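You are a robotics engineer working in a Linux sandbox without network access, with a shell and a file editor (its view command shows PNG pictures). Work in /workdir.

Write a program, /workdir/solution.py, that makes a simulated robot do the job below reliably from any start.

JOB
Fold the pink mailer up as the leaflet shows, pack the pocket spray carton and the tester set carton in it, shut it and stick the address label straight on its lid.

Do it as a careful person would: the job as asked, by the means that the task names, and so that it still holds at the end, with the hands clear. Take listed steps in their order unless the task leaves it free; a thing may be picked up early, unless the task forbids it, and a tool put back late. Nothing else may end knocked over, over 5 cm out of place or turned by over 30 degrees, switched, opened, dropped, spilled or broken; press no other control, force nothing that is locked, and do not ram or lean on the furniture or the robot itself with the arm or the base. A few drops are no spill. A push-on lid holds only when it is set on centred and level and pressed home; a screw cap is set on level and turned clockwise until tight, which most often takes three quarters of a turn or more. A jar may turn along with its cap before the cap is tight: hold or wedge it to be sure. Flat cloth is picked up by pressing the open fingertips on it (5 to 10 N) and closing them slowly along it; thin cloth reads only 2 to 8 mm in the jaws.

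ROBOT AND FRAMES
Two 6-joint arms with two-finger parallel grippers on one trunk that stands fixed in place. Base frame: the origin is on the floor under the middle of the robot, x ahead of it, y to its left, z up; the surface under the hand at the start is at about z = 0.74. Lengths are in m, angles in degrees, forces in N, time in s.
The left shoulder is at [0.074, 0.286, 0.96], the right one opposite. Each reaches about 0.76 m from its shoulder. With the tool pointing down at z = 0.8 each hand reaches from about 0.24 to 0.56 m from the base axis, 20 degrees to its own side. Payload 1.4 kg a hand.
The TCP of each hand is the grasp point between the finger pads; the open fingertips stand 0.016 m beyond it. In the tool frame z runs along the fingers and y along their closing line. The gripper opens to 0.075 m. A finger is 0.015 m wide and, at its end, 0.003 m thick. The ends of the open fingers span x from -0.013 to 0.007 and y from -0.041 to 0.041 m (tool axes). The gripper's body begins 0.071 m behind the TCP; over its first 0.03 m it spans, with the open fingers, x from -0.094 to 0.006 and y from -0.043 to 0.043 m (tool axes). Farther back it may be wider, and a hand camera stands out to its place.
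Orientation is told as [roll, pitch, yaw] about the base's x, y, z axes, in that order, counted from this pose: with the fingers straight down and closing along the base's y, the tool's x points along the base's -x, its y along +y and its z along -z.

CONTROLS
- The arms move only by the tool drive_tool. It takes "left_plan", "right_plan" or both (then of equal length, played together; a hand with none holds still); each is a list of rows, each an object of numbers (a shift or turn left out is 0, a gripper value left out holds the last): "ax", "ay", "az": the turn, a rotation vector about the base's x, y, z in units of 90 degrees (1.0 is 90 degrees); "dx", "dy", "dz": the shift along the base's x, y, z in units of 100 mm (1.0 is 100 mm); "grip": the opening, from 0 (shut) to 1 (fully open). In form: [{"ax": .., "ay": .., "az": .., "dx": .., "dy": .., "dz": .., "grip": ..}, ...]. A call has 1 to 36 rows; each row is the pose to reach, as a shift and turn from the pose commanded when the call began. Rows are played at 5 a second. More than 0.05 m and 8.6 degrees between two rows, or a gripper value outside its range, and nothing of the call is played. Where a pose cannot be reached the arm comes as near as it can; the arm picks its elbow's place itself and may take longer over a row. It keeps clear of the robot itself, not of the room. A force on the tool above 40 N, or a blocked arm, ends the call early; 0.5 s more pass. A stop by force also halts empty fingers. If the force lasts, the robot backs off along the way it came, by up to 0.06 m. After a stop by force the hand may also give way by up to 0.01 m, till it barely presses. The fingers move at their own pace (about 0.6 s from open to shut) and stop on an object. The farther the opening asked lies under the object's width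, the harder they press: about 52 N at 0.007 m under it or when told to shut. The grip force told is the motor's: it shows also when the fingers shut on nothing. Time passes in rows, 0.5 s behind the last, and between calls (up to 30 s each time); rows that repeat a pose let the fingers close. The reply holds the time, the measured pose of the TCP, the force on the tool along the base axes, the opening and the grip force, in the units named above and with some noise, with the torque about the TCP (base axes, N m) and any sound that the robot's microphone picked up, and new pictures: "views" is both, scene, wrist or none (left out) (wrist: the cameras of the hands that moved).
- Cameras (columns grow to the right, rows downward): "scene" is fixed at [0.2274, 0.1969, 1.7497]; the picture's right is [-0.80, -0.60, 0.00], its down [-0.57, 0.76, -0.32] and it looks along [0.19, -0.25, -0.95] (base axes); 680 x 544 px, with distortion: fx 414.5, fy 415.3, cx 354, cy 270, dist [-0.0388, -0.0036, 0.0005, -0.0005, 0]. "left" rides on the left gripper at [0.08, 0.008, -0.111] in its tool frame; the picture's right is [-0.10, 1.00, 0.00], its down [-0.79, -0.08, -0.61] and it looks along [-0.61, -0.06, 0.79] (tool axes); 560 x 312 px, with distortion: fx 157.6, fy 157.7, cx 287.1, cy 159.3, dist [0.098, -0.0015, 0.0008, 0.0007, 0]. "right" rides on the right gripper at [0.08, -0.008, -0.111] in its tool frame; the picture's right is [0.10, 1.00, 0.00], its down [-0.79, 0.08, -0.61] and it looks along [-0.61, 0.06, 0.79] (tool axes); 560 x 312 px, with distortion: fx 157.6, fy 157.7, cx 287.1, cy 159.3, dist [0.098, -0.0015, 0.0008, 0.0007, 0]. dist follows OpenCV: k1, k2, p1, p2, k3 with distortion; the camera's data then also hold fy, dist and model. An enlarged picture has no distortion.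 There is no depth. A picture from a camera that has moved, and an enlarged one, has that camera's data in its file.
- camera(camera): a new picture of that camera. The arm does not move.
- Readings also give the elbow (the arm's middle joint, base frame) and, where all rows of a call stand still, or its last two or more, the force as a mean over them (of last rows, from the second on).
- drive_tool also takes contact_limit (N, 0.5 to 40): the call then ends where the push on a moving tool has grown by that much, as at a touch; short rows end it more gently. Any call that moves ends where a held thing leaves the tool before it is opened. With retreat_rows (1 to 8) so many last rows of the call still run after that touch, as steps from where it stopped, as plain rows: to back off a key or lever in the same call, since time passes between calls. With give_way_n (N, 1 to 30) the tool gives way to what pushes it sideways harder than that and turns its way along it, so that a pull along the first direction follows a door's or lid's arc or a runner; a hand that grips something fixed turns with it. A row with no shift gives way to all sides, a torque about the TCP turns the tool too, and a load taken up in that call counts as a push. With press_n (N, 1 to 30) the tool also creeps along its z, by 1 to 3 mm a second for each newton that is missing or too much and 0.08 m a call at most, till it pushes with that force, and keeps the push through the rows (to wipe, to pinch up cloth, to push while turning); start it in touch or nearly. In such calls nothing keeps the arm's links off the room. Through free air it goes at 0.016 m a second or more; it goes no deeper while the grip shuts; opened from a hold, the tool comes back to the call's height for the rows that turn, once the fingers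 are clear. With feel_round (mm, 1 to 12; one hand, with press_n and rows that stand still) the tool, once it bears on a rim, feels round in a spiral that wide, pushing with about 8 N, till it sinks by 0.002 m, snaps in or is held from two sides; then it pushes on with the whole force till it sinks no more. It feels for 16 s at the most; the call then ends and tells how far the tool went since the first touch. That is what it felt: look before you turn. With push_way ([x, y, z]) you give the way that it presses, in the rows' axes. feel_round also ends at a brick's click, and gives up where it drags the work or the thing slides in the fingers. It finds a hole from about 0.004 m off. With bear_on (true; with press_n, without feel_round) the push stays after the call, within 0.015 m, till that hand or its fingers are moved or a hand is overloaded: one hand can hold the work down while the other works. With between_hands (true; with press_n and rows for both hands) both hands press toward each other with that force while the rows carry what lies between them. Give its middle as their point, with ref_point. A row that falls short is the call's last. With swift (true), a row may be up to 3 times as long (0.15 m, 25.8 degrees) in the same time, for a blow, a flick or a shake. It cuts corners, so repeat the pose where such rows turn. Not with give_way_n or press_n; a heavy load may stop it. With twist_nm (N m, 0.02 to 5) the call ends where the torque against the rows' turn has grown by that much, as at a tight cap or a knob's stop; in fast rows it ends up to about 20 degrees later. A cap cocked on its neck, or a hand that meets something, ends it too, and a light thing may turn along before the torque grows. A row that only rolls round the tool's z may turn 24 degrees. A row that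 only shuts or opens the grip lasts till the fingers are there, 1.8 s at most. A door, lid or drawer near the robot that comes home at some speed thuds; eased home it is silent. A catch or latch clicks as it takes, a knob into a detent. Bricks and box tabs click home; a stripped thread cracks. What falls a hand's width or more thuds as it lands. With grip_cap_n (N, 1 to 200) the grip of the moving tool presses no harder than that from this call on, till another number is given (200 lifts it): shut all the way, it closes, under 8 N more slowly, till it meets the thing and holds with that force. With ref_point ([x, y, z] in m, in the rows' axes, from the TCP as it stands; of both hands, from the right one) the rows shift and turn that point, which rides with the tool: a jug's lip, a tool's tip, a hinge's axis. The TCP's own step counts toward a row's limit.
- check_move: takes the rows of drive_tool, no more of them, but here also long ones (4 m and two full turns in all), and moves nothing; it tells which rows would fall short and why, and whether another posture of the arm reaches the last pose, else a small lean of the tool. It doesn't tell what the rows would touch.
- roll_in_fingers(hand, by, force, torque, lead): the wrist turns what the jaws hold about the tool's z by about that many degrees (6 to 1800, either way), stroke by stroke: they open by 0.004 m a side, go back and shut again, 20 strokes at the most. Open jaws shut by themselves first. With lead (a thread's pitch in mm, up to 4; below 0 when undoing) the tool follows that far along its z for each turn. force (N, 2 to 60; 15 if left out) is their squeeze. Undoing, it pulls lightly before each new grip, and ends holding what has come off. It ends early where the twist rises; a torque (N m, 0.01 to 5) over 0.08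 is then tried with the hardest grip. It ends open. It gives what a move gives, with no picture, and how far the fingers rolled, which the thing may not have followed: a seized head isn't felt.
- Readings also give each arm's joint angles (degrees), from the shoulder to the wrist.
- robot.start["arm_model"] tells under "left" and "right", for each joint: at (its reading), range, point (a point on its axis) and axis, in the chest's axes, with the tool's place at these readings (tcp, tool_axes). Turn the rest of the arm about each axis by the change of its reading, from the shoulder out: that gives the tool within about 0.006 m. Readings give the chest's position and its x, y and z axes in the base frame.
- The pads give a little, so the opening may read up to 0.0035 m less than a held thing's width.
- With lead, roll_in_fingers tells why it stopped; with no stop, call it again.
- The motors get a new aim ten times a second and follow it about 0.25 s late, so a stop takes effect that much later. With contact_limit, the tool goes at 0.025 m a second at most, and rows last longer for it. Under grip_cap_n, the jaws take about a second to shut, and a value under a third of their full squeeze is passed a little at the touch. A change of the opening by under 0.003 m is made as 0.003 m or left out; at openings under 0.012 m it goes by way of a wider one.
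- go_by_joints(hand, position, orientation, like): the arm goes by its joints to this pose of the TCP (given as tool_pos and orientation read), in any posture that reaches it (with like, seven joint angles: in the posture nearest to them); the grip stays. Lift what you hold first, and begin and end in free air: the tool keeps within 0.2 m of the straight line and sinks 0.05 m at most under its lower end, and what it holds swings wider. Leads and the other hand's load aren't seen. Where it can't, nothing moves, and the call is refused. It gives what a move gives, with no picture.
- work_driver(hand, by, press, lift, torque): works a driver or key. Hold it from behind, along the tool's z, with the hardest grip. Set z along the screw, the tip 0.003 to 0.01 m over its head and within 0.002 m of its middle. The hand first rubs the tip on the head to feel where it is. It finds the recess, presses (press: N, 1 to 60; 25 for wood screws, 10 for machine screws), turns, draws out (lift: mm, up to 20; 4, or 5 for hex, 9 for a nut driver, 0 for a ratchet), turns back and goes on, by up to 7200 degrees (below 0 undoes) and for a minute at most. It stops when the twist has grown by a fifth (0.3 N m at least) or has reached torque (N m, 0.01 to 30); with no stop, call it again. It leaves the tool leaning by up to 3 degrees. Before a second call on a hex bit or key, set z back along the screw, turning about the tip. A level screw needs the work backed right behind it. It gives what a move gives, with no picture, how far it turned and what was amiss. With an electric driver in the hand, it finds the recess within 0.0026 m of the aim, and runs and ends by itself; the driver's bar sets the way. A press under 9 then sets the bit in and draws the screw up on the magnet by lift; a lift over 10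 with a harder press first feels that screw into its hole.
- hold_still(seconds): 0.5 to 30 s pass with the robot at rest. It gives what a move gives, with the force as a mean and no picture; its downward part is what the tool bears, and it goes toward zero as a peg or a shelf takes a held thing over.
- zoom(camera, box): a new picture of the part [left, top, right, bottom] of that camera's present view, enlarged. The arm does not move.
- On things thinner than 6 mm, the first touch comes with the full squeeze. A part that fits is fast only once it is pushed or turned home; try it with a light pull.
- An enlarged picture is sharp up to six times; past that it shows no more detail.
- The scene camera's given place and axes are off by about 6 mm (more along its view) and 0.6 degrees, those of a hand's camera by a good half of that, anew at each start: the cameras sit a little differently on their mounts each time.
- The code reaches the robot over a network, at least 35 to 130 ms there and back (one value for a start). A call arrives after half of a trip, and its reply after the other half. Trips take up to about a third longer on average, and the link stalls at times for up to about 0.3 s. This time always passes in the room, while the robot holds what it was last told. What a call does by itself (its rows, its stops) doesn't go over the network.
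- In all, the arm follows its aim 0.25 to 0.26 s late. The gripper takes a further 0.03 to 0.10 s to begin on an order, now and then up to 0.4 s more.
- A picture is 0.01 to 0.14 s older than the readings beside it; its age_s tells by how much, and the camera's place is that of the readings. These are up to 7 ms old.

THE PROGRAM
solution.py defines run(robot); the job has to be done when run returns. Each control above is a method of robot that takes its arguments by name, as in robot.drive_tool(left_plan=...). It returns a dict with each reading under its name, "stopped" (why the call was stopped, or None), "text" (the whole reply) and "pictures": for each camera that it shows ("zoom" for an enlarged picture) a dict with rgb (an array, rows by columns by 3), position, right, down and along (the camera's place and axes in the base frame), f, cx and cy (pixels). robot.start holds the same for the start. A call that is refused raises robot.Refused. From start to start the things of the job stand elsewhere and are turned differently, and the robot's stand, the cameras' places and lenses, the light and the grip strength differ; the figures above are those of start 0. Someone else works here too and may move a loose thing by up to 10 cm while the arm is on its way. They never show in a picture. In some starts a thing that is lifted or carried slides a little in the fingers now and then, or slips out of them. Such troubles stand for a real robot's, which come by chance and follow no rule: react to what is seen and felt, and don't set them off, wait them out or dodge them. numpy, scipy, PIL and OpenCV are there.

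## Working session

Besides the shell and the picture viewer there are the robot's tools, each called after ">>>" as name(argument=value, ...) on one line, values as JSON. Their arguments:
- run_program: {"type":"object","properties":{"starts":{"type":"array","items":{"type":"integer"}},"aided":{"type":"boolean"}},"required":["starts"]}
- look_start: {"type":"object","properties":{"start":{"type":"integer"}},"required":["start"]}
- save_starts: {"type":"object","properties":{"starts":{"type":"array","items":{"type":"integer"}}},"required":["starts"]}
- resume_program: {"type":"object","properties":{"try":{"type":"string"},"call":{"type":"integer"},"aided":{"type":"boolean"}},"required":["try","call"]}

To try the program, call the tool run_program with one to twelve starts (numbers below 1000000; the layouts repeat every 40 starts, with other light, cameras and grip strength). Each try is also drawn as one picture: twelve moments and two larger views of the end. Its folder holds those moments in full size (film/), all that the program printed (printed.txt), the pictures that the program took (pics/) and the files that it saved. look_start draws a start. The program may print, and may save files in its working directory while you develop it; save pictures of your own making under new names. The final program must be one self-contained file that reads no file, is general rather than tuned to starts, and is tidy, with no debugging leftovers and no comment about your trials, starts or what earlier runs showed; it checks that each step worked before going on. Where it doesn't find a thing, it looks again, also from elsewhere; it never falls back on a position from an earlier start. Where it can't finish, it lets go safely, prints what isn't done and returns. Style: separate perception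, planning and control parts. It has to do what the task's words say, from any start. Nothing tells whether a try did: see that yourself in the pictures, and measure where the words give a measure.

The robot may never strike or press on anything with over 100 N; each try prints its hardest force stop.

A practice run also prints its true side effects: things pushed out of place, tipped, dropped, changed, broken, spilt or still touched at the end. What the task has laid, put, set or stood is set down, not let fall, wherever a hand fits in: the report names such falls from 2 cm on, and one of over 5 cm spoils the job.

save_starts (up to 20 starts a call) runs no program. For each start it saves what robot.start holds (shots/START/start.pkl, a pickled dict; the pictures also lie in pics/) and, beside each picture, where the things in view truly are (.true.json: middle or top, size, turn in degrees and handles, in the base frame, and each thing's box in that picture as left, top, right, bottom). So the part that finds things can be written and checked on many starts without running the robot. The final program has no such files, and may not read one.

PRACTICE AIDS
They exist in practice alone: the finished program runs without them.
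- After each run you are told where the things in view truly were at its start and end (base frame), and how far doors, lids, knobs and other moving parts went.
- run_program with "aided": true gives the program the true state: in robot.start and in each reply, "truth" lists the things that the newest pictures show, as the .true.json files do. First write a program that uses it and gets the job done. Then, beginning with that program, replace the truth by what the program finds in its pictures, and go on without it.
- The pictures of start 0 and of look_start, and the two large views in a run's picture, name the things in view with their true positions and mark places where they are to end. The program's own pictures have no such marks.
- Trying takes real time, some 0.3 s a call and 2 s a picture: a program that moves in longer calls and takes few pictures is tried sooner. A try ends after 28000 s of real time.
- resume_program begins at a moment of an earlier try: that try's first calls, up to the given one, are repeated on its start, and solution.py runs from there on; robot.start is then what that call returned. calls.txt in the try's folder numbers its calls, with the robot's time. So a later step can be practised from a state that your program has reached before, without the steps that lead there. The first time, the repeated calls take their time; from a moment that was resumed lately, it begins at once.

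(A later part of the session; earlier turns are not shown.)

```bash
cd /workdir && cat src/g_ctrl.py src/h_job.py dev/harness.py dev/mk.py dev/x5.py
```

```text
# ============================================================== control

ROWS_PER_SECOND = 5
ROWS_PER_CALL = 36
JOINT_STIFFNESS = vec(80, 80, 80, 10, 10, 10)
JOINT_FRICTION = vec(0.3, 0.5, 0.35, 0.25, 0.15, 0.08)
UNSEEN_GIVE = 0.1
TURN_SPEED = 36


class Arm:
    """One arm: what its motors read, what it was told, and how far both are from the truth."""

    def __init__(self, hand):
        self.hand = hand
        self.offsets = np.zeros(6)
        self.mount = np.zeros(6)
        self.sag = np.zeros(6)
        self.reading = self.gap = self.command = self.aim = None

    def update(self, reply):
        hand = self.hand
        angles = Rotation.from_euler('xyz', reply[hand + '_orientation'], degrees=True)
        self.reading = pose(vec(*reply[hand + '_tool_pos']) * 1000, angles.as_matrix() @ DOWN)
        self.gap = reply[hand + '_finger_gap'] * 1000

    def relax(self):
        """Take the measured pose as the commanded one, as the robot does after a stop."""
        self.command = self.reading
        self.aim = Stop(self.tool, self.aim.gap if self.aim else min(self.gap, FULL_GAP))

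    def recalibrate(self, offsets, mount):
        self.offsets, self.mount = offsets, mount
        self.aim = Stop(self.shifted(self.command, offsets - self.sag), self.aim.gap)

    def learn_sag(self, rate=0.6):
        """In free air, what the joints lag behind their aim is made up for from now on."""
        if joint_room(self.hand, self.reading) > 2:
            self.sag = np.clip(self.sag + rate * self.give, -2, 2)

    def shifted(self, tool, offsets):
        joints = joints_for(self.hand, tool)
        return tool_pose(self.hand, joints + offsets) @ inverse(tool_pose(self.hand, joints)) @ tool

    @property
    def give(self):
        """How far the joints lie behind their command because of a load."""
        return joints_for(self.hand, self.command) - joints_for(self.hand, self.reading) - self.sag

    @property
    def tool(self):
        return self.shifted(self.reading, self.offsets - UNSEEN_GIVE * self.give)

    @property
    def tip(self):
        return apply(self.tool, TIP)

    @property
    def lag(self):
        """How far the fingertips are from where they were sent."""
        return apply(self.aim.tool, TIP) - self.tip

    @property
    def load(self):
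        """The force that the fingertips exert, from how far the soft joints give way."""
        torques = JOINT_STIFFNESS * np.radians(self.give)
        slopes = tip_slopes(self.hand, joints_for(self.hand, self.reading)) / JOINT_FRICTION
        return np.linalg.lstsq(slopes.T, torques / JOINT_FRICTION, rcond=None)[0]

    def push_for(self, shift):
        """The added force that moves the fingertips by `shift` under an unchanged load."""
        slopes = tip_slopes(self.hand, joints_for(self.hand, self.reading))
        return np.linalg.solve(slopes / JOINT_STIFFNESS @ slopes.T, shift / 1000)

    def command_for(self, stop):
        give = 0
        if stop.push.any():
            slopes = tip_slopes(self.hand, joints_for(self.hand, stop.tool))
            give = np.degrees(stop.push @ slopes / JOINT_STIFFNESS) * (1 + UNSEEN_GIVE)
        return self.shifted(stop.tool, give + self.sag - self.offsets)

    def rows(self, stops):
        """The stops with others between them, one for each row."""
        here, rows = self.aim, []
        for stop in stops:
            there = stop.but(tool=here.tool if stop.tool is None else stop.tool,
                             gap=here.gap if stop.gap is None else stop.gap)
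            start, end = apply(here.tool, TIP), apply(there.tool, TIP)
            swing = turn_of(there.tool[:3, :3] @ here.tool[:3, :3].T)
            first, last = self.command_for(here), self.command_for(there)
            count = int(np.ceil(max(
                ROWS_PER_SECOND * np.linalg.norm(end - start) / there.speed,
                ROWS_PER_SECOND * np.linalg.norm(swing) / TURN_SPEED,
                np.linalg.norm(there.push - here.push) / 3,
                np.linalg.norm((last - first)[:3, 3]) / 42,
                np.linalg.norm(turn_of(last[:3, :3] @ first[:3, :3].T)) / 7.8, 1) - 0.01))
            for part in np.arange(1, count + 1) / count:
                rows.append(Stop(
                    tip_at(start + (end - start) * part, turn(swing * part) @ here.tool[:3, :3]),
                    here.gap + (there.gap - here.gap) * part,
                    here.push + (there.push - here.push) * part))
            rows += rows[-1:] * round(there.rest * ROWS_PER_SECOND)
            here = there
        return rows

    def plan(self, rows):
        """The rows as drive_tool takes them."""
        keys = ('dx', 'dy', 'dz', 'ax', 'ay', 'az', 'grip')
        plan = []
        for row in rows:
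            command = self.command_for(row)
            plan.append(dict(zip(keys, map(float, (
                *(command - self.command)[:3, 3] / 100,
                *turn_of(command[:3, :3] @ self.command[:3, :3].T) / 90,
                np.clip(row.gap / FULL_GAP, 0, 1))))))
        return plan


class Rig:
    """Both arms and the cameras, in true millimetres."""

    def __init__(self, robot):
        self.robot = robot
        self.arms = {hand: Arm(hand) for hand in HANDS}
        self.scene_place = vec(*robot.start['pictures']['scene']['position']) * 1000
        self.scene_error = np.eye(4)
        self.heard = ''
        self.take(robot.start)
        for arm in self.arms.values():
            arm.relax()

    def __getitem__(self, hand):
        return self.arms[hand]

    def take(self, reply):
        for hand, arm in self.arms.items():
            if hand + '_tool_pos' in reply:
                arm.update(reply)
        self.heard += reply['text']
        return reply

    def move(self, ways, **options):
        """Play each hand's stops; False if that was cut short."""
        rows = {hand: self[hand].rows(stops) for hand, stops in ways.items()}
        count = max(map(len, rows.values()))
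        for first in range(0, count, ROWS_PER_CALL):
            last = min(count, first + ROWS_PER_CALL)
            part = {hand: [way[min(k, len(way) - 1)] for k in range(first, last)]
                    for hand, way in rows.items()}
            reply = self.take(self.robot.drive_tool(
                **{hand + '_plan': self[hand].plan(part[hand]) for hand in part}, **options))
            for hand, way in part.items():
                self[hand].aim, self[hand].command = way[-1], self[hand].command_for(way[-1])
            short = [hand for hand in part if hand + ' hand out of reach' in reply['text']]
            for hand in (HANDS if reply['stopped'] else short):
                self[hand].relax()
            if short or reply['stopped']:
                return False
        return True

    def can_follow(self, hand, stops):
        """Whether the robot would let the hand go through these stops."""
        picked = stops[::-(len(stops) // ROWS_PER_CALL + 1)][::-1]
        reply = self.robot.check_move(**{hand + '_plan': self[hand].plan(picked)})
        return 'fall short' not in reply['text']

    def wait(self, seconds):
        self.take(self.robot.hold_still(seconds=seconds))

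    def view(self, camera, box=None):
        """A new picture, placed where its camera truly is as far as that is known."""
        if box is None:
            picture = self.robot.camera(camera=camera)['pictures'][camera]
        else:
            picture = self.robot.zoom(camera=camera, box=[int(b) for b in box])['pictures']['zoom']
        view = View(picture)
        if camera == 'scene':
            view.frame = self.scene_error @ view.told
        else:
            arm = self[camera]
            view.hand, view.reading, view.gap = camera, arm.reading, arm.gap
            view.frame = camera_place(view, arm.tool, arm.mount)
        return view


# ============================================================== control: the job

PARKED = vec(-40, 5, 98, 72, 90, 0)


class Hands:
    """Moves of the two hands about the mailer and the other things."""

    def __init__(self, robot):
        self.rig = Rig(robot)
        self.base = None
        self.folds = {}
        self.things = {}
        self.loads = {hand: np.zeros((0, 4)) for hand in HANDS}
        self.ways_back = {}

    def go(self, hand, *stops, **options):
        if not self.rig.move({hand: list(stops)}, **options):
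            raise Failure(f'the {hand} hand was stopped on its way')

    def room(self, hand, gap):
        other = self.rig[OTHER[hand]]
        blocks = [TABLE_TOP, *self.things.values()]
        if self.base is not None:
            blocks += mailer_blocks(self.base, self.folds)
        return Room(hand, np.vstack([hand_balls(gap), self.loads[hand]]), blocks, arm_balls(
            other.hand, other.aim.tool[None], np.vstack([GUARD_BALL, hand_balls(other.gap)])))

    def travel(self, hand, goal):
        """Through free air to a stop."""
        arm = self.rig[hand]
        gap = arm.aim.gap if goal.gap is None else goal.gap
        room = self.room(hand, max(gap, arm.gap))
        options = []
        for path in plan_travel(room, arm.aim.tool, goal.tool)[:5]:
            gaps = np.interp(range(len(path)), (len(path) * 0.3, len(path) * 0.7), (arm.aim.gap, gap))
            options.append([Stop(tool, opening, speed=190) for tool, opening in zip(path, gaps)]
                           + [Stop(goal.tool, gap)])
        self.go(hand, *next((way for way in options if self.rig.can_follow(hand, way)), options[0]))
        arm.learn_sag()

    def park(self, *hands):
        for hand in hands:
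            goal = tool_pose(hand, PARKED)
            if np.linalg.norm((self.rig[hand].aim.tool - goal)[:3, 3]) > 5:
                self.travel(hand, Stop(goal))

    def play(self, hand, way):
        self.go(hand, *(stop.placed(self.base) for stop in way))

    def work(self, hand, way):
        """Go to the start of a way that is given in the mailer's axes and follow it."""
        self.travel(hand, way[0].placed(self.base))
        self.play(hand, way[1:])

    def back_off(self, hand, shift):
        """Ease the push, then draw back."""
        here = Stop(self.rig[hand].tool)
        self.go(hand, here, here.moved(shift))

    def pinch(self, hand, place):
        crease = GRIPS[place][0]
        way = pinch_way(hand, place, self.folds[crease])
        self.work(hand, way)
        self.ways_back[hand] = (way[0].tool - way[1].tool)[:3, 3]
        if not 0.6 < self.rig[hand].gap < 5:
            raise Failure('the fingers missed the card')

    def let_go(self, hand):
        if hand in self.ways_back:
            here = Stop(self.rig[hand].tool)
            self.go(hand, here, here.but(gap=44, rest=0.4),
                    here.moved(self.base[:3, :3] @ self.ways_back.pop(hand), speed=100))

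    def carry(self, hand, goal):
        """Slide the mailer to a pose by what the hand pinches."""
        aim = self.rig[hand].aim
        held = inverse(self.base) @ aim.tool
        self.go(hand, *(Stop(between(self.base, goal, part) @ held, speed=80)
                        for part in np.linspace(0, 1, 10)), Stop(push=aim.push))
        self.base = goal

    def roll_side_wall(self, hand):
        holder = OTHER[hand]
        held = self.rig[holder].aim
        loose = held.but(push=(0, 0, 0), speed=80)
        way, lifts = scoop_way(hand)
        self.travel(hand, way[0].placed(self.base))
        self.go(holder, loose, loose.moved(UP * lifts[0]))
        self.play(hand, way[1:2])
        self.rig.move({holder: [loose.moved(UP * lift, speed=200) for lift in lifts[2:]],
                       hand: [stop.placed(self.base).but(speed=200) for stop in way[2:]]})
        self.go(holder, loose.but(speed=LANDING), held)
        self.play(hand, roll_way(hand))
        self.seat_tab(hand)

    def seat_tab(self, hand):
        """Lean on the inner wall, then free the outer one: the pad drags the tab into its slot."""
        holder, arm = OTHER[hand], self.rig[hand]
        outward = self.base[:3, 0] * -SIDE[hand]
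        held, leaning = self.rig[holder].aim, Stop(arm.tool, push=outward * 8.5 - UP * 12)
        self.rig.move({hand: [leaning], holder: [Stop(push=outward * -4 - UP * 12)]})
        self.go(hand, leaning.moved(outward * 4 - UP * 2, gap=15, rest=0.8))
        self.rig.move({hand: [Stop(arm.tool)], holder: [held]})
        self.go(hand, Stop(gap=24, rest=0.4))
        self.back_off(hand, arm.tool[:3, 2] * -75)

    def pack(self, name, floor):
        hand, carton = 'left', self.things.pop(name)
        depth, tilt = 9, 12
        point = apply(carton.frame, UP * (carton.size[2] / 2 - depth))
        options = [tip_at(point, carton.frame[:3, :3] @ turn((0, 0, k)) @ turn((0, -tilt, 0)) @ DOWN) for k in (0, 180)]
        grip = Stop(max(options, key=lambda tool: joint_room(hand, tool)), FULL_GAP, speed=50)
        self.travel(hand, grip.moved(UP * 35))
        self.go(hand, grip)
        self.go(hand, Stop(gap=0, rest=1.2), grip_cap_n=20)
        self.go(hand, grip.moved(UP * 30, gap=0))
        corners = [(a * (carton.size[0] / 2 - 12), b * (carton.size[1] / 2 - 12), 0) for a in (-1, 0, 1) for b in (-1, 1)]
        self.loads[hand] = np.c_[apply(inverse(grip.tool) @ carton.frame, corners), [14] * 6]
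        low = touch(vec(0, -3, floor + carton.size[2] - depth), turn((7, 0, 0)).T.T @ stance(hand, tilt, 0, -90), speed=40)
        self.work(hand, [low.moved(vec(0, -9, 70)), low])
        self.loads[hand] = np.zeros((0, 4))
        self.go(hand, Stop(gap=carton.size[1] + 4, rest=0.6), grip_cap_n=200)
        self.back_off(hand, self.base[:3, :3] @ vec(0, -10, 80))


import pickle, time
np.set_printoptions(precision=1, suppress=True, linewidth=220)
LAST = {}; KNOWN = {}; SEEN = {}; OPT = dict(split=(), quiet=False)
NAMES = {'pink mailer ' + k: v for k, v in {'front wall': 'front', 'back wall': 'back', 'lid': 'lid', 'tuck flap': 'tuck', **{f'{s} {a}': b + m for s, m in (('left', '-'), ('right', '+')) for a, b in (('front ear', 'front ear'), ('back ear', 'back ear'), ('outer wall', 'outer'), ('wall top', 'top'), ('inner wall', 'inner'), ('lid wing', 'wing'))}}.items()}
SHORT = {'front': 'F', 'back': 'B', 'lid': 'L', 'tuck': 'T', **{a + m: b + m for m in '+-' for a, b in (('front ear', 'fe'), ('back ear', 'be'), ('outer', 'o'), ('top', 't'), ('inner', 'i'), ('wing', 'w'))}}
def note(*a):
    print(*[round(float(x), 2) if isinstance(x, (float, np.floating)) else x for x in a])
def absorb(t):
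    if t is None: return
    LAST['truth'] = t = t['things'] if isinstance(t, dict) else t
    SEEN.update({x['name']: x for x in t}); KNOWN.update({NAMES[x['name']]: x['now'] for x in t if x['name'] in NAMES})
def angles(every=False):
    was = LAST.setdefault('shown', {}); o = []
    for k, v in sorted(KNOWN.items()):
        if abs(v - was.get(k, 0)) >= 1.5 or (every and abs(v) > 1.5): o.append(f'{SHORT[k]}={v:.0f}'); was[k] = v
    return ' '.join(o)
def true_place(name):
    t = SEEN[name]; return LAST.get('gauge', np.eye(4)) @ flat_pose(t['centre'][0] * 1000, t['centre'][1] * 1000, t['yaw'])
def true_base(): return true_place('pink mailer')
class Spy:
    def __init__(s, robot): s.robot = robot; s.start = robot.start; s.Refused = robot.Refused; s.n = 0; absorb(robot.start.get('truth'))
    def __getattr__(s, name):
        def call(**kw):
            r = getattr(s.robot, name)(**kw); s.n += 1
            absorb(r.get('truth') or None)
            if 'time_s' in r: LAST['t'] = r['time_s']
            ex = [l for l in r['text'].split('\n') if l and not l.startswith(('left_', 'right_', 'chest', 'time_s', 'left joints', 'right joints', 'truth', 'stops so far'))]
            if r.get('stopped'): print('!!STOP', r['stopped'][:110])
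            elif name == 'check_move':
                if 'short' in r['text']: print('  check:', r['text'][r['text'].find('('):][:80])
            elif ex and name not in ('camera', 'zoom'): print('!!', [e.replace('out of reach, approached as far as the arm can', 'short')[:130] for e in ex])
            return r
        return call
def st(job, tag, *hands):
    aided = LAST.get('truth') is not None
    if aided: job.rig.robot.camera(camera='scene')
    base = np.eye(4) if job.base is None else job.base; inv = inverse(base); out = ''
    def I(v): return '[' + ' '.join(str(int(round(x))) for x in v) + ']'
    for h in hands:
        a = job.rig[h]; out += f' {h[0]}{I(apply(inv, a.tip))} lag{I(inv[:3,:3] @ a.lag)} F{I(inv[:3,:3] @ a.load)} g{a.gap:.0f}'
    if aided and 'pink mailer' in SEEN and job.base is not None:
        m = SEEN['pink mailer']; out += f' box{I(apply(inv, true_base()[:3, 3] + UP * (m["centre"][2] * 1000 - 741)))}y{wrap(yaw_of(true_base()) - yaw_of(base)):.0f}' + (f't{m["tilt"]}' if m['tilt'] else '')
    print(f'{tag}:{out} {angles()}')
def save(job, name):
    r = job.rig
    d = dict(arms={h: dict(sag=r[h].sag, offsets=r[h].offsets, mount=r[h].mount, command=r[h].command, aim=(r[h].aim.tool, r[h].aim.gap, r[h].aim.push)) for h in HANDS},
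             known=KNOWN, seen=SEEN, scene_error=r.scene_error, scene_place=r.scene_place, call=r.robot.n + (STATE['call'] if STATE else 0),
             things={k: (b.frame, b.size) for k, b in job.things.items()},
             job={k: v for k, v in job.__dict__.items() if k not in ('rig', 'survey', 'scene', 'things') and not callable(v)})
    pickle.dump(d, open(name + '.pkl', 'wb')); print('SAVED', name, d['call'], 't', LAST.get('t'))
def trace(job, *names):
    """print the state after these methods; ways of steps named in OPT['split'] stop by stop"""
    for name in names:
        def wrapped(*a, _f=getattr(job, name), _n=name, **k):
            hands = [h for h in a[:1] if isinstance(h, str) and h in HANDS]
            try: return _f(*a, **k)
            finally: st(job, ' '.join([_n] + [x for x in a[1:] if isinstance(x, str)]), *hands)
        setattr(job, name, wrapped)
def slowly(job, hand, way, marks=None, tag=''):
    job.travel(hand, way[0].placed(job.base))
    for k, s in enumerate(way[1:], 1):
        job.play(hand, [s])
        if (marks is None and s.rest) or (marks and k in marks) or k == len(way) - 1: st(job, f'{tag}{k}', hand)
def begin(robot, kind=None):
    if STATE and 'scene' not in robot.start.get('pictures', {}):
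        robot.start.setdefault('pictures', {})['scene'] = {'position': STATE['scene_place'] / 1000}
    spy = Spy(robot)
    if STATE and 'left_tool_pos' not in robot.start:
        p = robot.start['pictures']; spy.start = dict(spy.hold_still(seconds=0.5)); spy.start['pictures'] = p
    job = (kind or globals().get('Job', Hands))(spy)
    if STATE:
        for h in HANDS: job.rig[h].__dict__.update(STATE['arms'][h]); job.rig[h].aim = Stop(*job.rig[h].aim)
        job.rig.scene_error = STATE['scene_error']; job.__dict__.update(STATE['job'])
        job.things = {k: Block(*v) for k, v in STATE.get('things', {}).items()}
        KNOWN.update(STATE.get('known', {})); SEEN.update(STATE.get('seen', {})); job.scene = job.rig.view('scene')
        if not hasattr(job, 'gauge') and SEEN: set_gauge(job)
        LAST['gauge'] = getattr(job, 'gauge', np.eye(4)); angles()
    return job
SNAPS = []
def snap(job, cam='scene', size=150, box=None):
    if cam == 'scene': v = job.rig.view('scene', job.scene.box_round(apply(job.base, [(a * size, b * size, c) for a in (-1, 1) for b in (-1, 1) for c in (0, 100)])))
    else: v = job.rig.view(cam, box)
    h = 270; SNAPS.append(cv2.resize(v.rgb, (v.rgb.shape[1] * h // v.rgb.shape[0], h), interpolation=cv2.INTER_AREA))
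    rows, row = [], []
    for im in SNAPS:
        if sum(i.shape[1] for i in row) + im.shape[1] > 1100: rows.append(row); row = []
        row.append(im)
    rows = [np.hstack(r) for r in rows + [row]]; w = max(r.shape[1] for r in rows)
    cv2.imwrite('snaps.png', np.vstack([np.pad(r, ((0, 0), (0, w - r.shape[1]), (0, 0))) for r in rows])[..., ::-1])
    return v
def set_gauge(job):
    job.rig.view('scene'); LAST['gauge'] = np.eye(4); job.gauge = LAST['gauge'] = job.base @ inverse(true_base())
def cheat(job, things=True):
    job.rig.view('scene'); job.base = true_base(); job.folds.update(KNOWN)
    for k, n in (('feeder', 'label feeder'), ('spray', 'pocket spray carton'), ('tester', 'tester set carton')):
        if things and n in SEEN and np.linalg.norm(true_place(n)[:2, 3] - job.base[:2, 3]) > 80: job.things[k] = Block.standing(true_place(n), vec(*SEEN[n]['size']) * 1000)
"""mk.py experiment.py [run/state]: build a practice solution.py"""
import sys, glob, pickle, base64
src = ''.join(open(f).read() for f in sorted(glob.glob('/workdir/src/*.py')))
src += open('/workdir/dev/harness.py').read()
if len(sys.argv) > 2:
    raw = open(f'/workdir/runs/{sys.argv[2]}.pkl', 'rb').read(); print('resume at call', pickle.loads(raw)['call'])
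    src += f'import base64\nSTATE = pickle.loads(base64.b64decode({base64.b64encode(raw)!r}))\n'
else: src += 'STATE = None\n'
src += open(sys.argv[1]).read()
compile(src, 'solution.py', 'exec'); open('/workdir/solution.py', 'w').write(src)
def run(robot):
    job = begin(robot); rig = job.rig
    trace(job, 'pinch', 'pack')
    for name, floor in (('spray', 13), ('tester', 24)):
        job.park('left'); cheat(job)
        job.pack(name, floor)
    job.park('left'); snap(job); cheat(job)
    save(job, 'packed')
    job.pinch('left', 'wing')
    slowly(job, 'right', wing_way('right'), tag='wing'); cheat(job)
    slowly(job, 'right', tuck_way('right'), tag='tuck'); cheat(job)
    job.let_go('left'); cheat(job)
    job.pinch('right', 'front')
    slowly(job, 'left', wing_way('left'), tag='wing'); cheat(job)
    job.let_go('right'); job.park('right'); snap(job); cheat(job)
    save(job, 'flaps')
    slowly(job, 'left', lid_way('left'), range(2, 14)); job.park('left'); snap(job); st(job, 'end')
    save(job, 'shut')
```

```bash
cd /workdir && cat src/c_see.py && cat src_old/e_plan.py
```

```text
# ============================================================== perception


class View:
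    """A picture, the place of its camera and the colour measures that tell things apart."""

    def __init__(self, picture):
        self.rgb = np.asarray(picture['rgb'])
        axes = np.stack([picture['right'], picture['down'], picture['along']], 1)
        self.told = pose(vec(*picture['position']) * 1000, Rotation.from_matrix(axes).as_matrix())
        self.frame = self.told
        self.focal = vec(picture['f'], picture.get('fy', picture['f']))
        self.centre = vec(picture['cx'], picture['cy'])
        self.distortion = picture.get('dist')
        self.hand = self.reading = self.gap = None
        soft = cv2.GaussianBlur(self.rgb.astype(np.float32), (0, 0), 0.7)
        red, green, blue = np.moveaxis(soft + 5, 2, 0)
        self.light = np.log((red + green + blue) / 3)
        self.flush = red - green
        self.redness, self.blueness = np.log(red / green), np.log(blue / green)

    def project(self, points, frame=None):
        local = apply(inverse(self.frame if frame is None else frame), points)
        x, y = np.moveaxis(local[..., :2] / np.maximum(local[..., 2:], 5), -1, 0)
        if self.distortion is not None:
            k1, k2, p1, p2 = self.distortion[:4]
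            r2 = np.minimum(x * x + y * y, 6)
            scale = 1 + k1 * r2 + k2 * r2 * r2
            x, y = (x * scale + 2 * p1 * x * y + p2 * (r2 + 2 * x * x),
                    y * scale + p1 * (r2 + 2 * y * y) + 2 * p2 * x * y)
        return np.stack([x, y], -1) * self.focal + self.centre

    def contains(self, pixels, border=0):
        size = vec(*self.light.shape[::-1]) - 1
        return ((pixels >= border) & (pixels <= size - border)).all(-1)

    def box_round(self, points, border=6):
        pixels = self.project(points)
        size = vec(*self.light.shape[::-1])
        return [*np.clip(pixels.min(0) - border, 0, size - 20),
                *np.clip(pixels.max(0) + border, 20, size)]


def sample(image, pixels):
    pixels = np.asarray(pixels, np.float32)
    grid = pixels.reshape(-1, 1, 2) if pixels.ndim < 3 else pixels
    values = cv2.remap(image, grid, None, cv2.INTER_LINEAR, borderMode=cv2.BORDER_REPLICATE)
    return values.reshape(pixels.shape[:-1] + image.shape[2:])


def is_pink(redness, blueness):
    return (redness > 0.18) & (blueness > -0.3) & (blueness < 0.1 + 0.6 * redness)


def is_green(redness):
    return redness < -0.15


def nudge(values, centre=vec(0, 0, 0)):
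    """A small rigid motion: three shifts, then three turns about a centre."""
    return pose(values[:3]) @ about(centre, values[3:6])


def camera_place(view, tool, mount):
    on_hand = inverse(view.reading) @ view.told
    return tool @ nudge(mount, on_hand[:3, 3]) @ on_hand


def solve(misfit, start, spread, prior=None, scale=np.inf, rounds=3):
    """Robust least squares with a Gaussian prior. Gives the values and their information."""
    values = np.array(start, float)
    prior = np.zeros(len(values)) if prior is None else prior
    weights = np.asarray(spread, float) ** -2
    for _ in range(rounds):
        errors = misfit(values)
        slopes = np.stack([(misfit(values + step) - errors) / 0.02
                           for step in np.eye(len(values)) * 0.02], 1)
        trusted = slopes.T / (1 + (errors / scale) ** 2)
        information = trusted @ slopes + np.diag(weights)
        values -= np.linalg.solve(information, trusted @ errors + weights * (values - prior))
    return values, information


def blank_outline():
    """Points on the flat blank's rim and their outward normals."""
    mask = np.zeros((1700, 1900), np.uint8)

    def cell(points):
        return np.round((points[:, :2] + (235, 135)) * 4).astype(np.int32)

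    for panel in PANELS.values():
        cv2.fillPoly(mask, [cell(panel.outline)], 1)
    points, normals = [], []
    for panel in PANELS.values():
        spots, ways = along_edges(panel.outline, 4)
        for out in (np.cross(ways, UP), np.cross(UP, ways)):
            free = np.all([mask[tuple(cell(spots + out * d).T[::-1])] == 0 for d in (1.5, 4, 7)], 0)
            points.append(spots[free])
            normals.append(out[free])
    return np.vstack(points), np.vstack(normals)


RIM, RIM_NORMALS = blank_outline()


def image_normals(view, frame, points, ways, outward):
    """Pixels of edge points and the unit normals of their edges in the picture."""
    pixels = view.project(points, frame)
    normals = (view.project(points + ways, frame) - pixels)[:, ::-1] * (1, -1)
    normals /= np.linalg.norm(normals, axis=1, keepdims=True) + 1e-9
    flip = ((view.project(points + outward, frame) - pixels) * normals).sum(1) < 0
    return pixels, np.where(flip[:, None], -normals, normals)


def strongest_step(steps, allowed, offsets):
    """Place and size of the best step along each search line, near ones preferred."""
    score = steps * allowed * (1 - 0.3 * abs(offsets) / offsets[-1])
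    line = np.arange(len(steps))
    best = np.clip(score.argmax(1), 1, len(offsets) - 2)
    before, at, after = (steps[line, best + k] for k in (-1, 0, 1))
    fine = np.clip(0.5 * (before - after) / np.minimum(before - 2 * at + after, -1e-6), -1, 1)
    return offsets[best] + fine * (offsets[1] - offsets[0]), score[line, best]


def match_rim(view, frame, base, reach):
    """Where the flat blank's rim really lies in a picture: points, pixels, normals."""
    points, outward = apply(base, RIM), RIM_NORMALS @ base[:3, :3].T
    facing = ((frame[:3, 3] - points) * outward).sum(1) > 0
    points = points + np.where(facing, -CARD / 2, CARD / 2)[:, None] * UP
    pixels, normals = image_normals(view, frame, points, np.cross(outward, UP), outward)
    seen = view.contains(pixels, 4) & (apply(inverse(frame), points)[:, 2] > 30)
    if not seen.any():
        return points[seen], pixels[seen], normals[seen]
    points, pixels, normals = points[seen], pixels[seen], normals[seen]
    offsets = np.arange(-reach - 3, reach + 3.1, 0.5)
    lines = pixels[:, None] + normals[:, None] * offsets[:, None]
    flush, redness, blueness = (sample(image, lines)
                                for image in (view.flush, view.redness, view.blueness))
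    allowed = is_pink(redness, blueness)[:, :-12] & is_green(redness)[:, 12:]
    shift, size = strongest_step(flush[:, 4:-8] - flush[:, 8:-4], allowed, offsets[6:-6])
    found = size > 8
    return points[found], (pixels + normals * shift[:, None])[found], normals[found]


def fit_rim(view, model, spread, reaches):
    """Fit the values of `model`, which gives a camera frame and the blank's pose for them."""
    values = np.zeros(len(spread))
    for reach in reaches:
        frame, base = model(values)
        points, pixels, normals = match_rim(view, frame, base, reach)
        if len(points) < 40:
            return None
        points = apply(inverse(base), points)

        def misfit(trial):
            frame, base = model(trial)
            return ((view.project(apply(base, points), frame) - pixels) * normals).sum(1)

        values, information = solve(misfit, values, spread, scale=reach / 4)
    return values, information, int((abs(misfit(values)) < 1.2).sum())


def camera_from_blank(view, base, doubt=1.0):
    """The camera's frame in the blank's axes, with its information, or None."""
    centre = base[:3, 3]
    fit = fit_rim(view, lambda values: (nudge(values, centre) @ view.frame, base),
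                  vec(12, 12, 12, 4, 4, 4), [max(3, r * doubt) for r in (25, 20, 14, 10, 6, 4, 3, 3)])
    if fit is None or fit[2] < 80:
        return None
    return nudge(fit[0], centre) @ view.frame, fit[1]


def refit_blank(view, base):
    """The flat blank's pose from a picture whose camera is known, and how many points agree."""
    def moved(values):
        return base @ flat_shift(values)

    fit = fit_rim(view, lambda values: (view.frame, moved(values)), vec(30, 30, 10),
                  (30, 20, 12, 6, 4, 3))
    return (base, 0) if fit is None else (moved(fit[0]), fit[2])


def flat_shift(values):
    return pose((values[0], values[1], 0), turn((0, 0, values[2])))


class TableMap:
    """A picture laid out on a level plane, x down the rows and y along the columns."""

    def __init__(self, view, height=TABLE, cell=3.0, low=(60, -750), high=(950, 650)):
        self.cell, self.low, self.height = cell, vec(*low), height
        self.x, self.y = np.meshgrid(*(np.arange(a, b, cell) for a, b in zip(low, high)),
                                     indexing='ij')
        pixels = view.project(np.stack([self.x, self.y, np.full(self.x.shape, height)], -1))
        self.seen = view.contains(pixels, 1)
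        self.light, self.redness, self.blueness = (
            sample(image, pixels) for image in (view.light, view.redness, view.blueness))

    def cells(self, points):
        return np.round((np.asarray(points)[..., :2] - self.low) / self.cell).astype(np.int32)

    def at(self, image, points):
        rows, columns = np.moveaxis(self.cells(points), -1, 0)
        return image[np.clip(rows, 0, image.shape[0] - 1), np.clip(columns, 0, image.shape[1] - 1)]

    def draw(self, polygons):
        mask = np.zeros(self.x.shape, np.uint8)
        for polygon in polygons:
            cv2.fillPoly(mask, [np.ascontiguousarray(self.cells(polygon)[:, ::-1])], 1)
        return mask > 0


def find_blank(view, yaws=range(0, 360, 4)):
    """Rough pose of the flat blank in an overhead picture, and how well it matches (0 to 1)."""
    chart = TableMap(view, cell=4.0)
    votes = (is_pink(chart.redness, chart.blueness) * 1.0 - is_green(chart.redness)) * chart.seen
    votes = cv2.copyMakeBorder(votes.astype(np.float32), 70, 70, 70, 70, cv2.BORDER_CONSTANT)
    best = (-np.inf, None)
    for yaw in yaws:
        shape = np.zeros((141, 141), np.uint8)
        for panel in PANELS.values():
            corners = (panel.outline @ turn((0, 0, yaw)).T)[:, 1::-1] / chart.cell + 70
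            cv2.fillPoly(shape, [np.round(corners).astype(np.int32)], 1)
        halo = cv2.dilate(shape, np.ones((7, 7), np.uint8)) - shape
        scores = cv2.matchTemplate(votes, shape - 0.5 * halo.astype(np.float32), cv2.TM_CCORR)
        score = scores.max() / (shape.sum() + 0.5 * halo.sum())
        if score > best[0]:
            cell = np.unravel_index(scores.argmax(), scores.shape)
            best = (score, flat_pose(chart.x[cell], chart.y[cell], yaw))
    return best[1], best[0]


def fingertip_pixels(view):
    """The outermost pixel of each open finger in a hand camera's enlarged picture."""
    on_hand = inverse(view.reading) @ view.told
    found = []
    for s in (1, -1):
        corner = vec(3.5, s * (view.gap / 2 + 1.5), 14.5)
        guess, root = view.project([corner, corner + (0, s * 1.5, -15)], on_hand)
        dark = ((view.redness < 0.15) & (view.redness > -0.12) & (view.light < np.log(110)))
        dark = cv2.morphologyEx(dark.astype(np.uint8), cv2.MORPH_OPEN, np.ones((3, 3), np.uint8))
        labels = cv2.connectedComponents(dark)[1]
        rows, columns = np.nonzero(labels)
        near = np.hypot(columns - guess[0], rows - guess[1]) < 70
        if near.sum() < 200:
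            continue
        finger = np.bincount(labels[rows[near], columns[near]]).argmax()
        pixels = np.stack([columns, rows], 1)[near & (labels[rows, columns] == finger)]
        way = unit(guess - root)
        ahead = pixels @ way
        end = pixels[ahead > ahead.max() - 4].mean(0)
        end = end + way * (ahead.max() - end @ way)
        around = end + np.array(arc((0, 0), 14, -70, 70, 7)) @ [way, way[::-1] * (1, -1)]
        clear = is_pink(sample(view.redness, around), sample(view.blueness, around)).all()
        if clear and np.linalg.norm(end - guess) < 45:
            found.append((corner, end))
    return found


class Survey:
    """Finds the errors of the joints and cameras from pictures of the flat blank."""

    SCENE, BLANK = vec(7, 7, 10, 0.7, 0.7, 0.7), vec(80, 80, 8)
    ARM = vec(1.2, 1.5, 1.5, 2, 2, 2, 3, 3, 3, 0.4, 0.4, 0.4)
    PLAY = vec(1.3, 1.6, 1.0, 0.22, 0.22, 0.25)

    def __init__(self, rig):
        self.rig = rig
        self.values = np.zeros(30)
        self.placings, self.sightings, self.fingertips = [], [], []

    @property
    def blank(self):
        return self.placings[-1] @ flat_shift(self.values[-3:])

    def blank_lies_at(self, base):
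        self.placings.append(base)
        self.values = np.append(self.values, (0, 0, 0))

    def add_picture(self, view, base, doubt):
        """Use a picture that shows the blank near `base`; False if the rim wasn't found."""
        fit = camera_from_blank(view, base, doubt)
        if fit is None:
            return False
        frame, information = fit
        covariance = np.linalg.inv(information)
        if view.hand:
            lever = np.eye(6)
            lever[:3, 3:] = np.cross(np.eye(3), view.reading[:3, 3] - base[:3, 3]) * np.pi / 180
            covariance += lever @ np.diag(self.PLAY ** 2) @ lever.T
        whiten = np.linalg.cholesky(np.linalg.inv(covariance)).T
        self.sightings.append((view, len(self.placings) - 1, inverse(base) @ frame, whiten))
        return True

    def add_fingertips(self, view):
        self.fingertips += [(view, corner, pixel) for corner, pixel in fingertip_pixels(view)]

    @staticmethod
    def of_arm(values, hand):
        first = 6 + 12 * HANDS.index(hand)
        return values[first:first + 6], values[first + 6:first + 12]

    def misfit(self, values):
        errors = []
        for view, placing, seen, whiten in self.sightings:
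            base = self.placings[placing] @ flat_shift(values[30 + 3 * placing:])
            if view.hand:
                offsets, mount = self.of_arm(values, view.hand)
                frame = camera_place(view, self.rig[view.hand].shifted(view.reading, offsets), mount)
            else:
                frame = nudge(values, view.told[:3, 3]) @ view.told
            off, centre = base @ seen @ inverse(frame), base[:3, 3]
            errors.append(whiten @ np.append(apply(off, centre) - centre, turn_of(off[:3, :3])))
        for view, corner, pixel in self.fingertips:
            on_hand = camera_place(view, np.eye(4), self.of_arm(values, view.hand)[1])
            errors.append((view.project(corner, on_hand) - pixel) / 2)
        return np.concatenate(errors)

    def settle(self):
        spread = np.concatenate([self.SCENE, self.ARM, self.ARM] + [self.BLANK] * len(self.placings))
        self.values = solve(self.misfit, self.values, spread, scale=4, rounds=2)[0]
        for hand in HANDS:
            self.rig[hand].recalibrate(*self.of_arm(self.values, hand))
        self.rig.scene_error = nudge(self.values, self.rig.scene_place)


# ============================================================== planning

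LID_LEFT, LID_AWAY = 0.0, -90.0


class Hinge:
    """A place on a crease, from which points are named by radius and angle (mailer axes)."""

    def __init__(self, name, station=0.0, folds=None):
        panel = PANELS[name]
        frame = panel_frames(np.eye(4), folds or {})[panel.parent]
        self.origin = apply(frame, panel.pivot + abs(panel.axis) * station)
        self.up = frame[:3, 2]
        self.out = frame[:3, :3] @ np.cross(UP, panel.axis)

    def ray(self, angle):
        return self.out * cosd(angle) + self.up * sind(angle)

    def at(self, radius, angle, behind=0.0):
        """The point on the flap when folded to `angle`, or so far off its outer face."""
        return self.origin + radius * self.ray(angle) + behind * self.ray(angle - 90)


BLANK_MIDDLE = vec(0, 41, 0)


def pressing_spots():
    """Spots well inside the flat blank."""
    grid = np.array([(u, v, CARD + 1) for u in range(-180, 181, 20) for v in range(-80, 241, 20)])
    inside = np.any([[cv2.pointPolygonTest(panel.outline[:, :2].astype(np.float32), spot[:2], False) >= 0
                      for spot in grid] for panel in PANELS.values()], 0)
    inset = np.linalg.norm(grid[:, None] - RIM, axis=2).min(1)
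    return grid[inside & (inset > 24)]


def pressing_tool(hand, point):
    """The tool pose for pressing on a point of the table; it tilts ahead to reach far ones."""
    far = np.linalg.norm((point - SHOULDER * (1, SIDE[hand], 1))[:2])
    return tip_at(point, lean(hand, 22, np.clip((far - 400) / 6, 0, 30)))


def between(start, goal, part, middle=BLANK_MIDDLE):
    """A pose of the mailer on the way between two others."""
    here, there = apply(start, middle), apply(goal, middle)
    return (pose((there - here) * part)
            @ about(here, UP * wrap(yaw_of(goal) - yaw_of(start)) * part) @ start)


def plan_drag(start, goal):
    """Two spots to press on, and as much of the way to the goal as both hands can follow."""
    spots = pressing_spots()
    path = [between(start, goal, part) for part in np.linspace(0, 1, 19)]
    places = np.array([apply(base, spots) for base in path])
    room = {hand: np.array([[min(joint_room(hand, pressing_tool(hand, point)), (point[0] - 250) / 4)
                             for point in step] for step in places]) for hand in HANDS}
    apart = places[:, :, None, 1] - places[:, None, :, 1]
    ease = np.minimum(np.minimum(room['left'][:, :, None], room['right'][:, None, :]) - 6,
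                      (apart - 90) / 4)
    ease = np.minimum.accumulate(ease, 0)
    span = np.linalg.norm(spots[:, None] - spots, axis=2)
    off_centre = np.linalg.norm((spots[:, None] + spots) / 2 - BLANK_MIDDLE, axis=2)
    steps = (ease > 0).sum(0) * (span > 150)
    score = steps + np.minimum(span, 260) / 30 - off_centre / 60 + np.clip(ease[-1], 0, 10) / 10
    left, right = np.unravel_index(np.where(steps > 1, score, -99).argmax(), score.shape)
    if steps[left, right] < 2:
        raise Failure('the blank lies out of reach')
    return {'left': spots[left], 'right': spots[right]}, path[:steps[left, right]]
```

```bash
cd /workdir && sed -n 1,260p src_old/f_job.py; cat dev/off.py dev/lay.py dev/ed.py dev/env.py
```

```text
# ============================================================== the job

PARKED = vec(-40, 5, 98, 72, 90, 0)
FINGERTIP_BOX = (200, 100, 380, 200)
LANDING = 14
MARK = {'left': '-', 'right': '+'}
GRIPS = {'front': ('front', 45, 38, 40), 'back': ('back', 50, 138, 40), 'wing': ('back', 64, 112, 70)}


class Job:
    def __init__(self, robot):
        self.rig = Rig(robot)
        self.survey = Survey(self.rig)
        self.base = None
        self.facing = LID_LEFT
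        self.folds = {}

    # ---------------------------------------------------------- moves

    def go(self, hand, *stops, **options):
        return self.rig.move({hand: list(stops)}, **options)

    def travel(self, hand, goal, height=150):
        """Through free air to a stop, no lower on the way than `height` over the table."""
        goal = goal if isinstance(goal, Stop) else Stop(goal)
        arm = self.rig[hand]
        way = arm.swing_to(goal.tool, TABLE + height)
        arrived = self.go(hand, way[0], *(Stop(tool, goal.gap) for tool in way[1:]))
        if arrived:
            arm.learn_sag()
        return arrived

    def park(self, *hands, height=150):
        self.rig.move({hand: self.rig[hand].swing_to(tool_pose(hand, PARKED), TABLE + height)
                       for hand in hands})

    def stop(self, point, rotation, gap=None, push=NO_PUSH, across=0.0):
        """A stop with its point and push in the mailer's axes; the tool turns with the mailer."""
        askew = turn((0, 0, wrap(yaw_of(self.base) - self.facing)))
        return Stop(tip_at(apply(self.base, point), askew @ rotation, across), gap,
                    self.base[:3, :3] @ push)

    def hold_down(self, hand, spot, rotation, force, height=60):
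        """Press the shut fingertips on the base."""
        point = vec(*spot, CARD + 1)
        self.travel(hand, self.stop(point + UP * 14, rotation, 0), height)
        self.go(hand, self.stop(point, rotation), Stop(push=UP * -force), speed=LANDING)

    def back_off(self, hand, distance, rise=0.0):
        """Ease the push, then draw back along the fingers."""
        tool = self.rig[hand].tool
        self.go(hand, tool, pose(UP * rise - tool[:3, 2] * distance) @ tool, speed=120)

    # ---------------------------------------------------------- looking

    def scene_close_up(self, points):
        return self.rig.view('scene', self.scene.box_round(points))

    def find_blank(self):
        self.park(*HANDS)
        self.scene = self.rig.view('scene')
        rough, score = find_blank(self.scene)
        self.base = refit_blank(self.scene, rough)[0]

    def calibrate(self, first):
        """Picture the flat blank from the scene camera and from many poses of each hand."""
        survey = self.survey
        survey.blank_lies_at(self.base)
        survey.add_picture(self.scene_close_up(apply(self.base, RIM)), self.base, 0.5)
        looks = [(150, 10, 5, 0), (60, 10, 10, -60)] if first else [
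            (50, 0, 10, 0), (50, 45, 10, 0), (60, 15, 25, 20), (60, 10, 0, -70), (110, 10, 5, 0)]
        for hand in HANDS:
            for k, (height, inward, forward, yaw) in enumerate(looks):
                rotation = lean(hand, inward, forward, yaw)
                spot = apply(survey.blank, (0, 20, height))
                tool = within_reach(hand, tip_at(spot - rotation[:, 2] * (1, 1, 0) * 40, rotation))
                self.travel(hand, Stop(tool, FULL_GAP), 50 if k else 150)
                view, base, doubt = self.rig.view(hand), survey.blank, 0.5
                if first and k == 0:
                    base, doubt = find_blank(view, [yaw_of(base)])[0], 1
                ok = survey.add_picture(view, base, doubt)
                if not first and k in (0, 3):
                    survey.add_fingertips(self.rig.view(hand, FINGERTIP_BOX))
                if first or k in (0, len(looks) - 1):
                    survey.settle()
                if not ok: note('look', hand, k, ok)
            self.park(hand)
        self.base = survey.blank
        note('survey', len(survey.fingertips), survey.misfit(survey.values).std(), abs(survey.misfit(survey.values)).max())

    # ---------------------------------------------------------- placing

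    def drag(self, goal):
        """Press both hands on the flat blank and draw it towards a pose."""
        force = 13
        spots, path = plan_drag(self.base, goal)
        places = {hand: [apply(base, spots[hand]) for base in path] for hand in HANDS}
        tools = {hand: [pressing_tool(hand, point) for point in places[hand]] for hand in HANDS}
        self.rig.move({hand: [Stop(tool, 0) for tool in self.rig[hand].swing_to(
            pose(UP * 16) @ tools[hand][0], TABLE + 100)] for hand in HANDS})
        self.rig.move({hand: [tools[hand][0], Stop(push=UP * -force)] for hand in HANDS},
                      speed=LANDING)
        ways = {}
        for hand in HANDS:
            steps = np.diff(places[hand], axis=0)
            pull = steps.sum(0)
            ways[hand] = [Stop(tool, push=force * (0.5 * unit(step) - UP))
                          for tool, step in zip(tools[hand][1:], steps)] + [Stop(push=UP * -force)]
        self.rig.move(ways, speed=70)
        self.rig.move({hand: [self.rig[hand].tool, pose(UP * 30) @ self.rig[hand].tool]
                       for hand in HANDS}, speed=80)

    # ---------------------------------------------------------- folding

    def lift_edge(self, hand, hinge, radius, angle, force, tilt, moment, hold=0, gap=40):
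        """Raise a flap that lies on the table by a finger's pad set against its far edge."""
        rotation = lean(hand, tilt)

        def pad(point, push=NO_PUSH):
            return self.stop(point, rotation, gap, push, SIDE[hand] * gap / 2)

        def raised(a):
            lift = moment * min(1, a / 18) / radius
            return pad(hinge.at(radius, a), lift * hinge.ray(a + 90) - force * hinge.ray(a))

        outside = hinge.at(radius + 9, 0) + UP * 0.5
        self.travel(hand, pad(outside + UP * 14), 50)
        self.go(hand, pad(outside), pad(outside, UP * -3), speed=LANDING)
        self.go(hand, pad(hinge.at(radius, 0), UP * -3 - hinge.out * (force + 2)), speed=20)
        self.go(hand, *map(raised, np.linspace(0, angle, 6)), speed=50)
        st(self, 'lifted', hand)
        if hold:
            self.rig.wait(hold)
        self.go(hand, pad(hinge.at(radius + 2, angle * 0.7)), pad(hinge.at(radius + 12, angle * 0.5)), speed=80)
        st(self, 'let go', hand)

    def raise_back_wall(self):
        hinge = Hinge('back')
        self.hold_down('right', (0, -30), lean('right', 40), 18)
        self.lift_edge('left', hinge, TUCK_END - HALF_V, 34, 5, 6, 180, 1)

        def tip(radius, angle, inward, behind=4, moment=140):
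            return self.stop(hinge.at(radius, angle, behind), lean('left', inward), 0,
                             hinge.ray(angle + 90) * moment / radius)

        self.go('left', tip(240, 10, 40, 0, 0), tip(222, 1.5, 40, 0, 0))
        self.go('left', tip(200, 2, 40, 0, 0), tip(192, 12, 45), *(tip(185, a, 50) for a in range(20, 77, 14)), speed=100)
        st(self, 'up', 'left')
        self.go('left', tip(100, 84, 55), tip(46, 90, 55), speed=100)
        st(self, 'down', 'left')
        self.go('left', *(tip(46, a, 50) for a in range(100, 121, 10)), speed=40)
        st(self, '120', 'left', 'right')
        for a in (135, 150, 160):
            self.go('left', tip(46, a - 7, 45), tip(46, a, 45, moment=180), speed=40)
            st(self, a, 'left', 'right')
        snap(self)
        self.rig.wait(30)
        self.rig.wait(30)
        st(self, 'waited', 'left')
        self.go('left', *(tip(46, a, 50, moment=m) for a, m in ((140, 100), (120, 50), (100, 0), (75, 0))),
                tip(80, 50, 50, moment=0), speed=60)
        st(self, 'free', 'left'); snap(self)
        self.back_off('right', 100, 20)

    def prise_front_wall(self):
        rotation = lean('left', 35, 5)
        self.hold_down('left', (25, 30), rotation, 18)
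        self.go('left', self.stop(vec(25, 30, CARD + 1), rotation, push=vec(0, -5, -18)))
        self.lift_edge('right', Hinge('front', 30), LID_V - HALF_V, 26, 12, 5, 220, 2)
        self.back_off('left', 40)

    def raise_front_wall(self):
        hinge = Hinge('front', 35)
        radius = LID_V - HALF_V
        self.park('right')
        self.go('left', self.stop(vec(-20, 130, 240), lean('left', 20, 10)))
        self.hold_down('left', (-50, 18), lean('left', 0, 32), 15, 240)
        gap = 24

        def pad(point, inward, push=NO_PUSH):
            return self.stop(point, lean('right', inward), gap, push, -gap / 2)

        def bent(radius, angle, inward, moment=150):
            return pad(hinge.at(radius, angle, 1), inward, hinge.ray(angle + 90) * moment / radius)

        outside = hinge.at(radius + 8, 0) + UP
        self.go('right', pad(outside + UP * 12, 20))
        self.go('right', pad(outside, 20), pad(outside, 20, UP * -2), speed=LANDING)
        self.go('right', pad(hinge.at(radius - 2, 0), 20, UP * -2 - hinge.out * 7), speed=20)
        st(self, 'under', 'right')
        self.go('right', *(pad(hinge.at(radius - 3, a), 20, hinge.ray(a + 90) * 2.5 - hinge.out * 4) for a in (8, 20, 32, 45)), speed=40)
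        st(self, '45', 'right', 'left')
        self.go('right', bent(50, 60, 28), bent(46, 75, 35), bent(46, 90, 42), speed=40)
        st(self, '90', 'right')
        self.go('right', bent(46, 105, 45), bent(46, 120, 45), speed=40)
        st(self, '120', 'right')
        self.go('right', bent(46, 135, 45), bent(46, 150, 45, 300), speed=40)
        st(self, '150', 'right', 'left'); snap(self)
        self.rig.wait(30)
        self.rig.wait(30)
        st(self, 'waited', 'right')
        self.go('right', *(bent(46, a, 45, m) for a, m in ((135, 100), (120, 50), (100, 0), (70, 0))), speed=60)
        st(self, 'free', 'right'); snap(self)
        self.back_off('right', 60, 30)
        self.go('left', self.rig['left'].tool, pose(UP * 200) @ self.rig['left'].tool)

    def wall_grip(self, hand, wall, angle, gap=0, push=NO_PUSH):
        """The stop at which the hand pinches the front wall, or the lid at its top or wing."""
        crease, station, radius, inward = GRIPS[wall]
        point = Hinge(crease, -SIDE[hand] * station).at(radius, angle)
        return self.stop(point, lean(hand, inward, 0, -90), gap, push)

    def pinch(self, hand, wall):
        """Take hold of a standing wall and keep it upright."""
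        grip = self.wall_grip(hand, wall, self.folds[GRIPS[wall][0]] - 2, 60)
        away = {'front': UP * 45, 'back': UP * 95, 'wing': -grip.tool[:3, 2] * 85}[wall]
        self.travel(hand, Stop(pose(away) @ grip.tool, 60), 250 if wall == 'back' else 150)
        self.go(hand, grip, speed=80)
        self.go(hand, self.wall_grip(hand, wall, 90, 30), speed=60)
        self.go(hand, Stop(gap=0), Stop(gap=0), Stop(gap=0), self.wall_grip(hand, wall, 90, push=UP * -5))
        self.away = away
        st(self, 'pinched', hand)

    def let_go(self, hand):
        tool = self.rig[hand].tool
        self.go(hand, tool, Stop(gap=44), Stop(gap=44), Stop(gap=44), pose(self.away) @ tool, speed=100)

    def poke(self, hand, tips, returns, height):
        """Push a small flap round and far beyond its place, so that it stays there."""
        self.travel(hand, tips[0], height)
        self.go(hand, *tips[1:], speed=70)
        st(self, 'bent', hand)
        self.rig.wait(8)
        self.go(hand, *returns, speed=90)
        st(self, 'free', hand)

    def fold_ear(self, hand, wall):
        back = wall == 'back'
        hinge = Hinge(f'{wall} ear{MARK[hand]}', (HALF_V + 26) * (1 if back else -1), {wall: 89})

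        def tip(angle, radius=36, behind=5, moment=45):
            part = np.clip(angle / 130, 0, 1)
            rotation = lean(hand, 45 + 17 * part, 35 * part if back else 20 - 13 * part)
            return self.stop(hinge.at(radius, angle, behind) - UP * 8 * part, rotation, 0,
                             hinge.ray(angle + 90) * moment / radius)

        start = tip(0, 38, 22, 0)
        self.poke(hand, [Stop(pose(UP * 45) @ start.tool, 0), start, tip(0, 38, 5, 0),
                         *map(tip, range(15, 151, 15))],
                  [*(tip(a, moment=0) for a in (130, 110, 90, 70)),
                   Stop(pose(UP * 40) @ tip(45, 50).tool)], 90)

    def fold_wing(self, hand):
        hinge = Hinge('wing' + MARK[hand], LID_V + 60, {'back': 89})

        def tip(angle, radius=38, behind=5, moment=45):
            part = np.clip(angle / 130, 0, 1)
            return self.stop(hinge.at(radius, angle, behind), lean(hand, 60, 35 * part), 0,
"""offline loading of a run's pictures"""
exec(open('/workdir/dev/env.py').read())
import json, pickle, re, os
def load(run, name):
    d = json.load(open(f'/workdir/runs/{run}/pics/{name}.json')); d['rgb'] = cv2.imread(f'/workdir/runs/{run}/pics/{name}.png')[..., ::-1]
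    return d
class FakeRobot:
    def __init__(s, run):
        s.start = pickle.load(open(f'/workdir/shots/{int(run.split("start")[1]) % 40}/start.pkl', 'rb'))
def views(run):
    rig = Rig(FakeRobot(run)); on = {h: inverse(rig[h].reading) @ View(load(run, '000_' + h)).told for h in HANDS}
    out = []; last = 'scene'
    for f in sorted(glob.glob(f'/workdir/runs/{run}/pics/*.png')):
        n = os.path.basename(f)[:-4]
        if n.startswith('000'): continue
        v = View(load(run, n)); v.name = n; cam = n[4:]
        if cam == 'zoom': cam = 'scene' if v.told[2, 3] > 1500 else last
        if cam != 'scene': v.hand = last = cam; v.reading = v.told @ inverse(on[cam]); v.gap = 75
        out.append(v)
    return rig, out
def place(rig, v):
    v.frame = rig.scene_error @ v.told if not v.hand else camera_place(v, rig[v.hand].shifted(v.reading, rig[v.hand].offsets), rig[v.hand].mount)
def montage(ims, width=1200, name='/tmp/m.png'):
    rows, row = [], []
    for im in ims:
        if row and sum(i.shape[1] for i in row) + im.shape[1] > width: rows.append(row); row = []
        row.append(im)
    rows = [np.hstack([np.pad(i, ((0, max(j.shape[0] for j in r) - i.shape[0]), (0, 0), (0, 0))) for i in r]) for r in rows + [row]]; w = max(r.shape[1] for r in rows)
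    cv2.imwrite(name, np.vstack([np.pad(r, ((0, 0), (0, w - r.shape[1]), (0, 0))) for r in rows])[..., ::-1])
def dots(v, px, col=(255, 255, 0), im=None):
    im = np.ascontiguousarray(v.rgb).copy() if im is None else im
    for p in px[v.contains(px)]: im[int(round(p[1])), int(round(p[0]))] = col
    return im
exec(open('/workdir/dev/env.py').read())
import json
def layout(s):
    out = {}
    for f in glob.glob(f'/workdir/shots/{s}/pics/*.true.json'):
        t = json.load(open(f)); t = t['things'] if isinstance(t, dict) else t
        for x in t: out[x['name']] = x
    return out
def sub(f,a,b):
    f='/workdir/src/'+f if '/' not in f else f
    s=open(f).read(); assert s.count(a)==1,(f,a,s.count(a)); open(f,'w').write(s.replace(a,b))
def cut(f,a,b,new=''):
    """replace from marker a up to marker b (None: end of file)"""
    f='/workdir/src/'+f if '/' not in f else f
    s=open(f).read(); assert s.count(a)==1,(f,a,s.count(a)); i=s.index(a); j=len(s) if b is None else s.index(b,i+1)
    open(f,'w').write(s[:i]+new+s[j:])
def add(f,new): open('/workdir/src/'+f,'a').write(new)
import glob
exec(''.join(open(f).read() for f in sorted(glob.glob('/workdir/src/*.py'))))
np.set_printoptions(precision=1, suppress=True, linewidth=220)
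```

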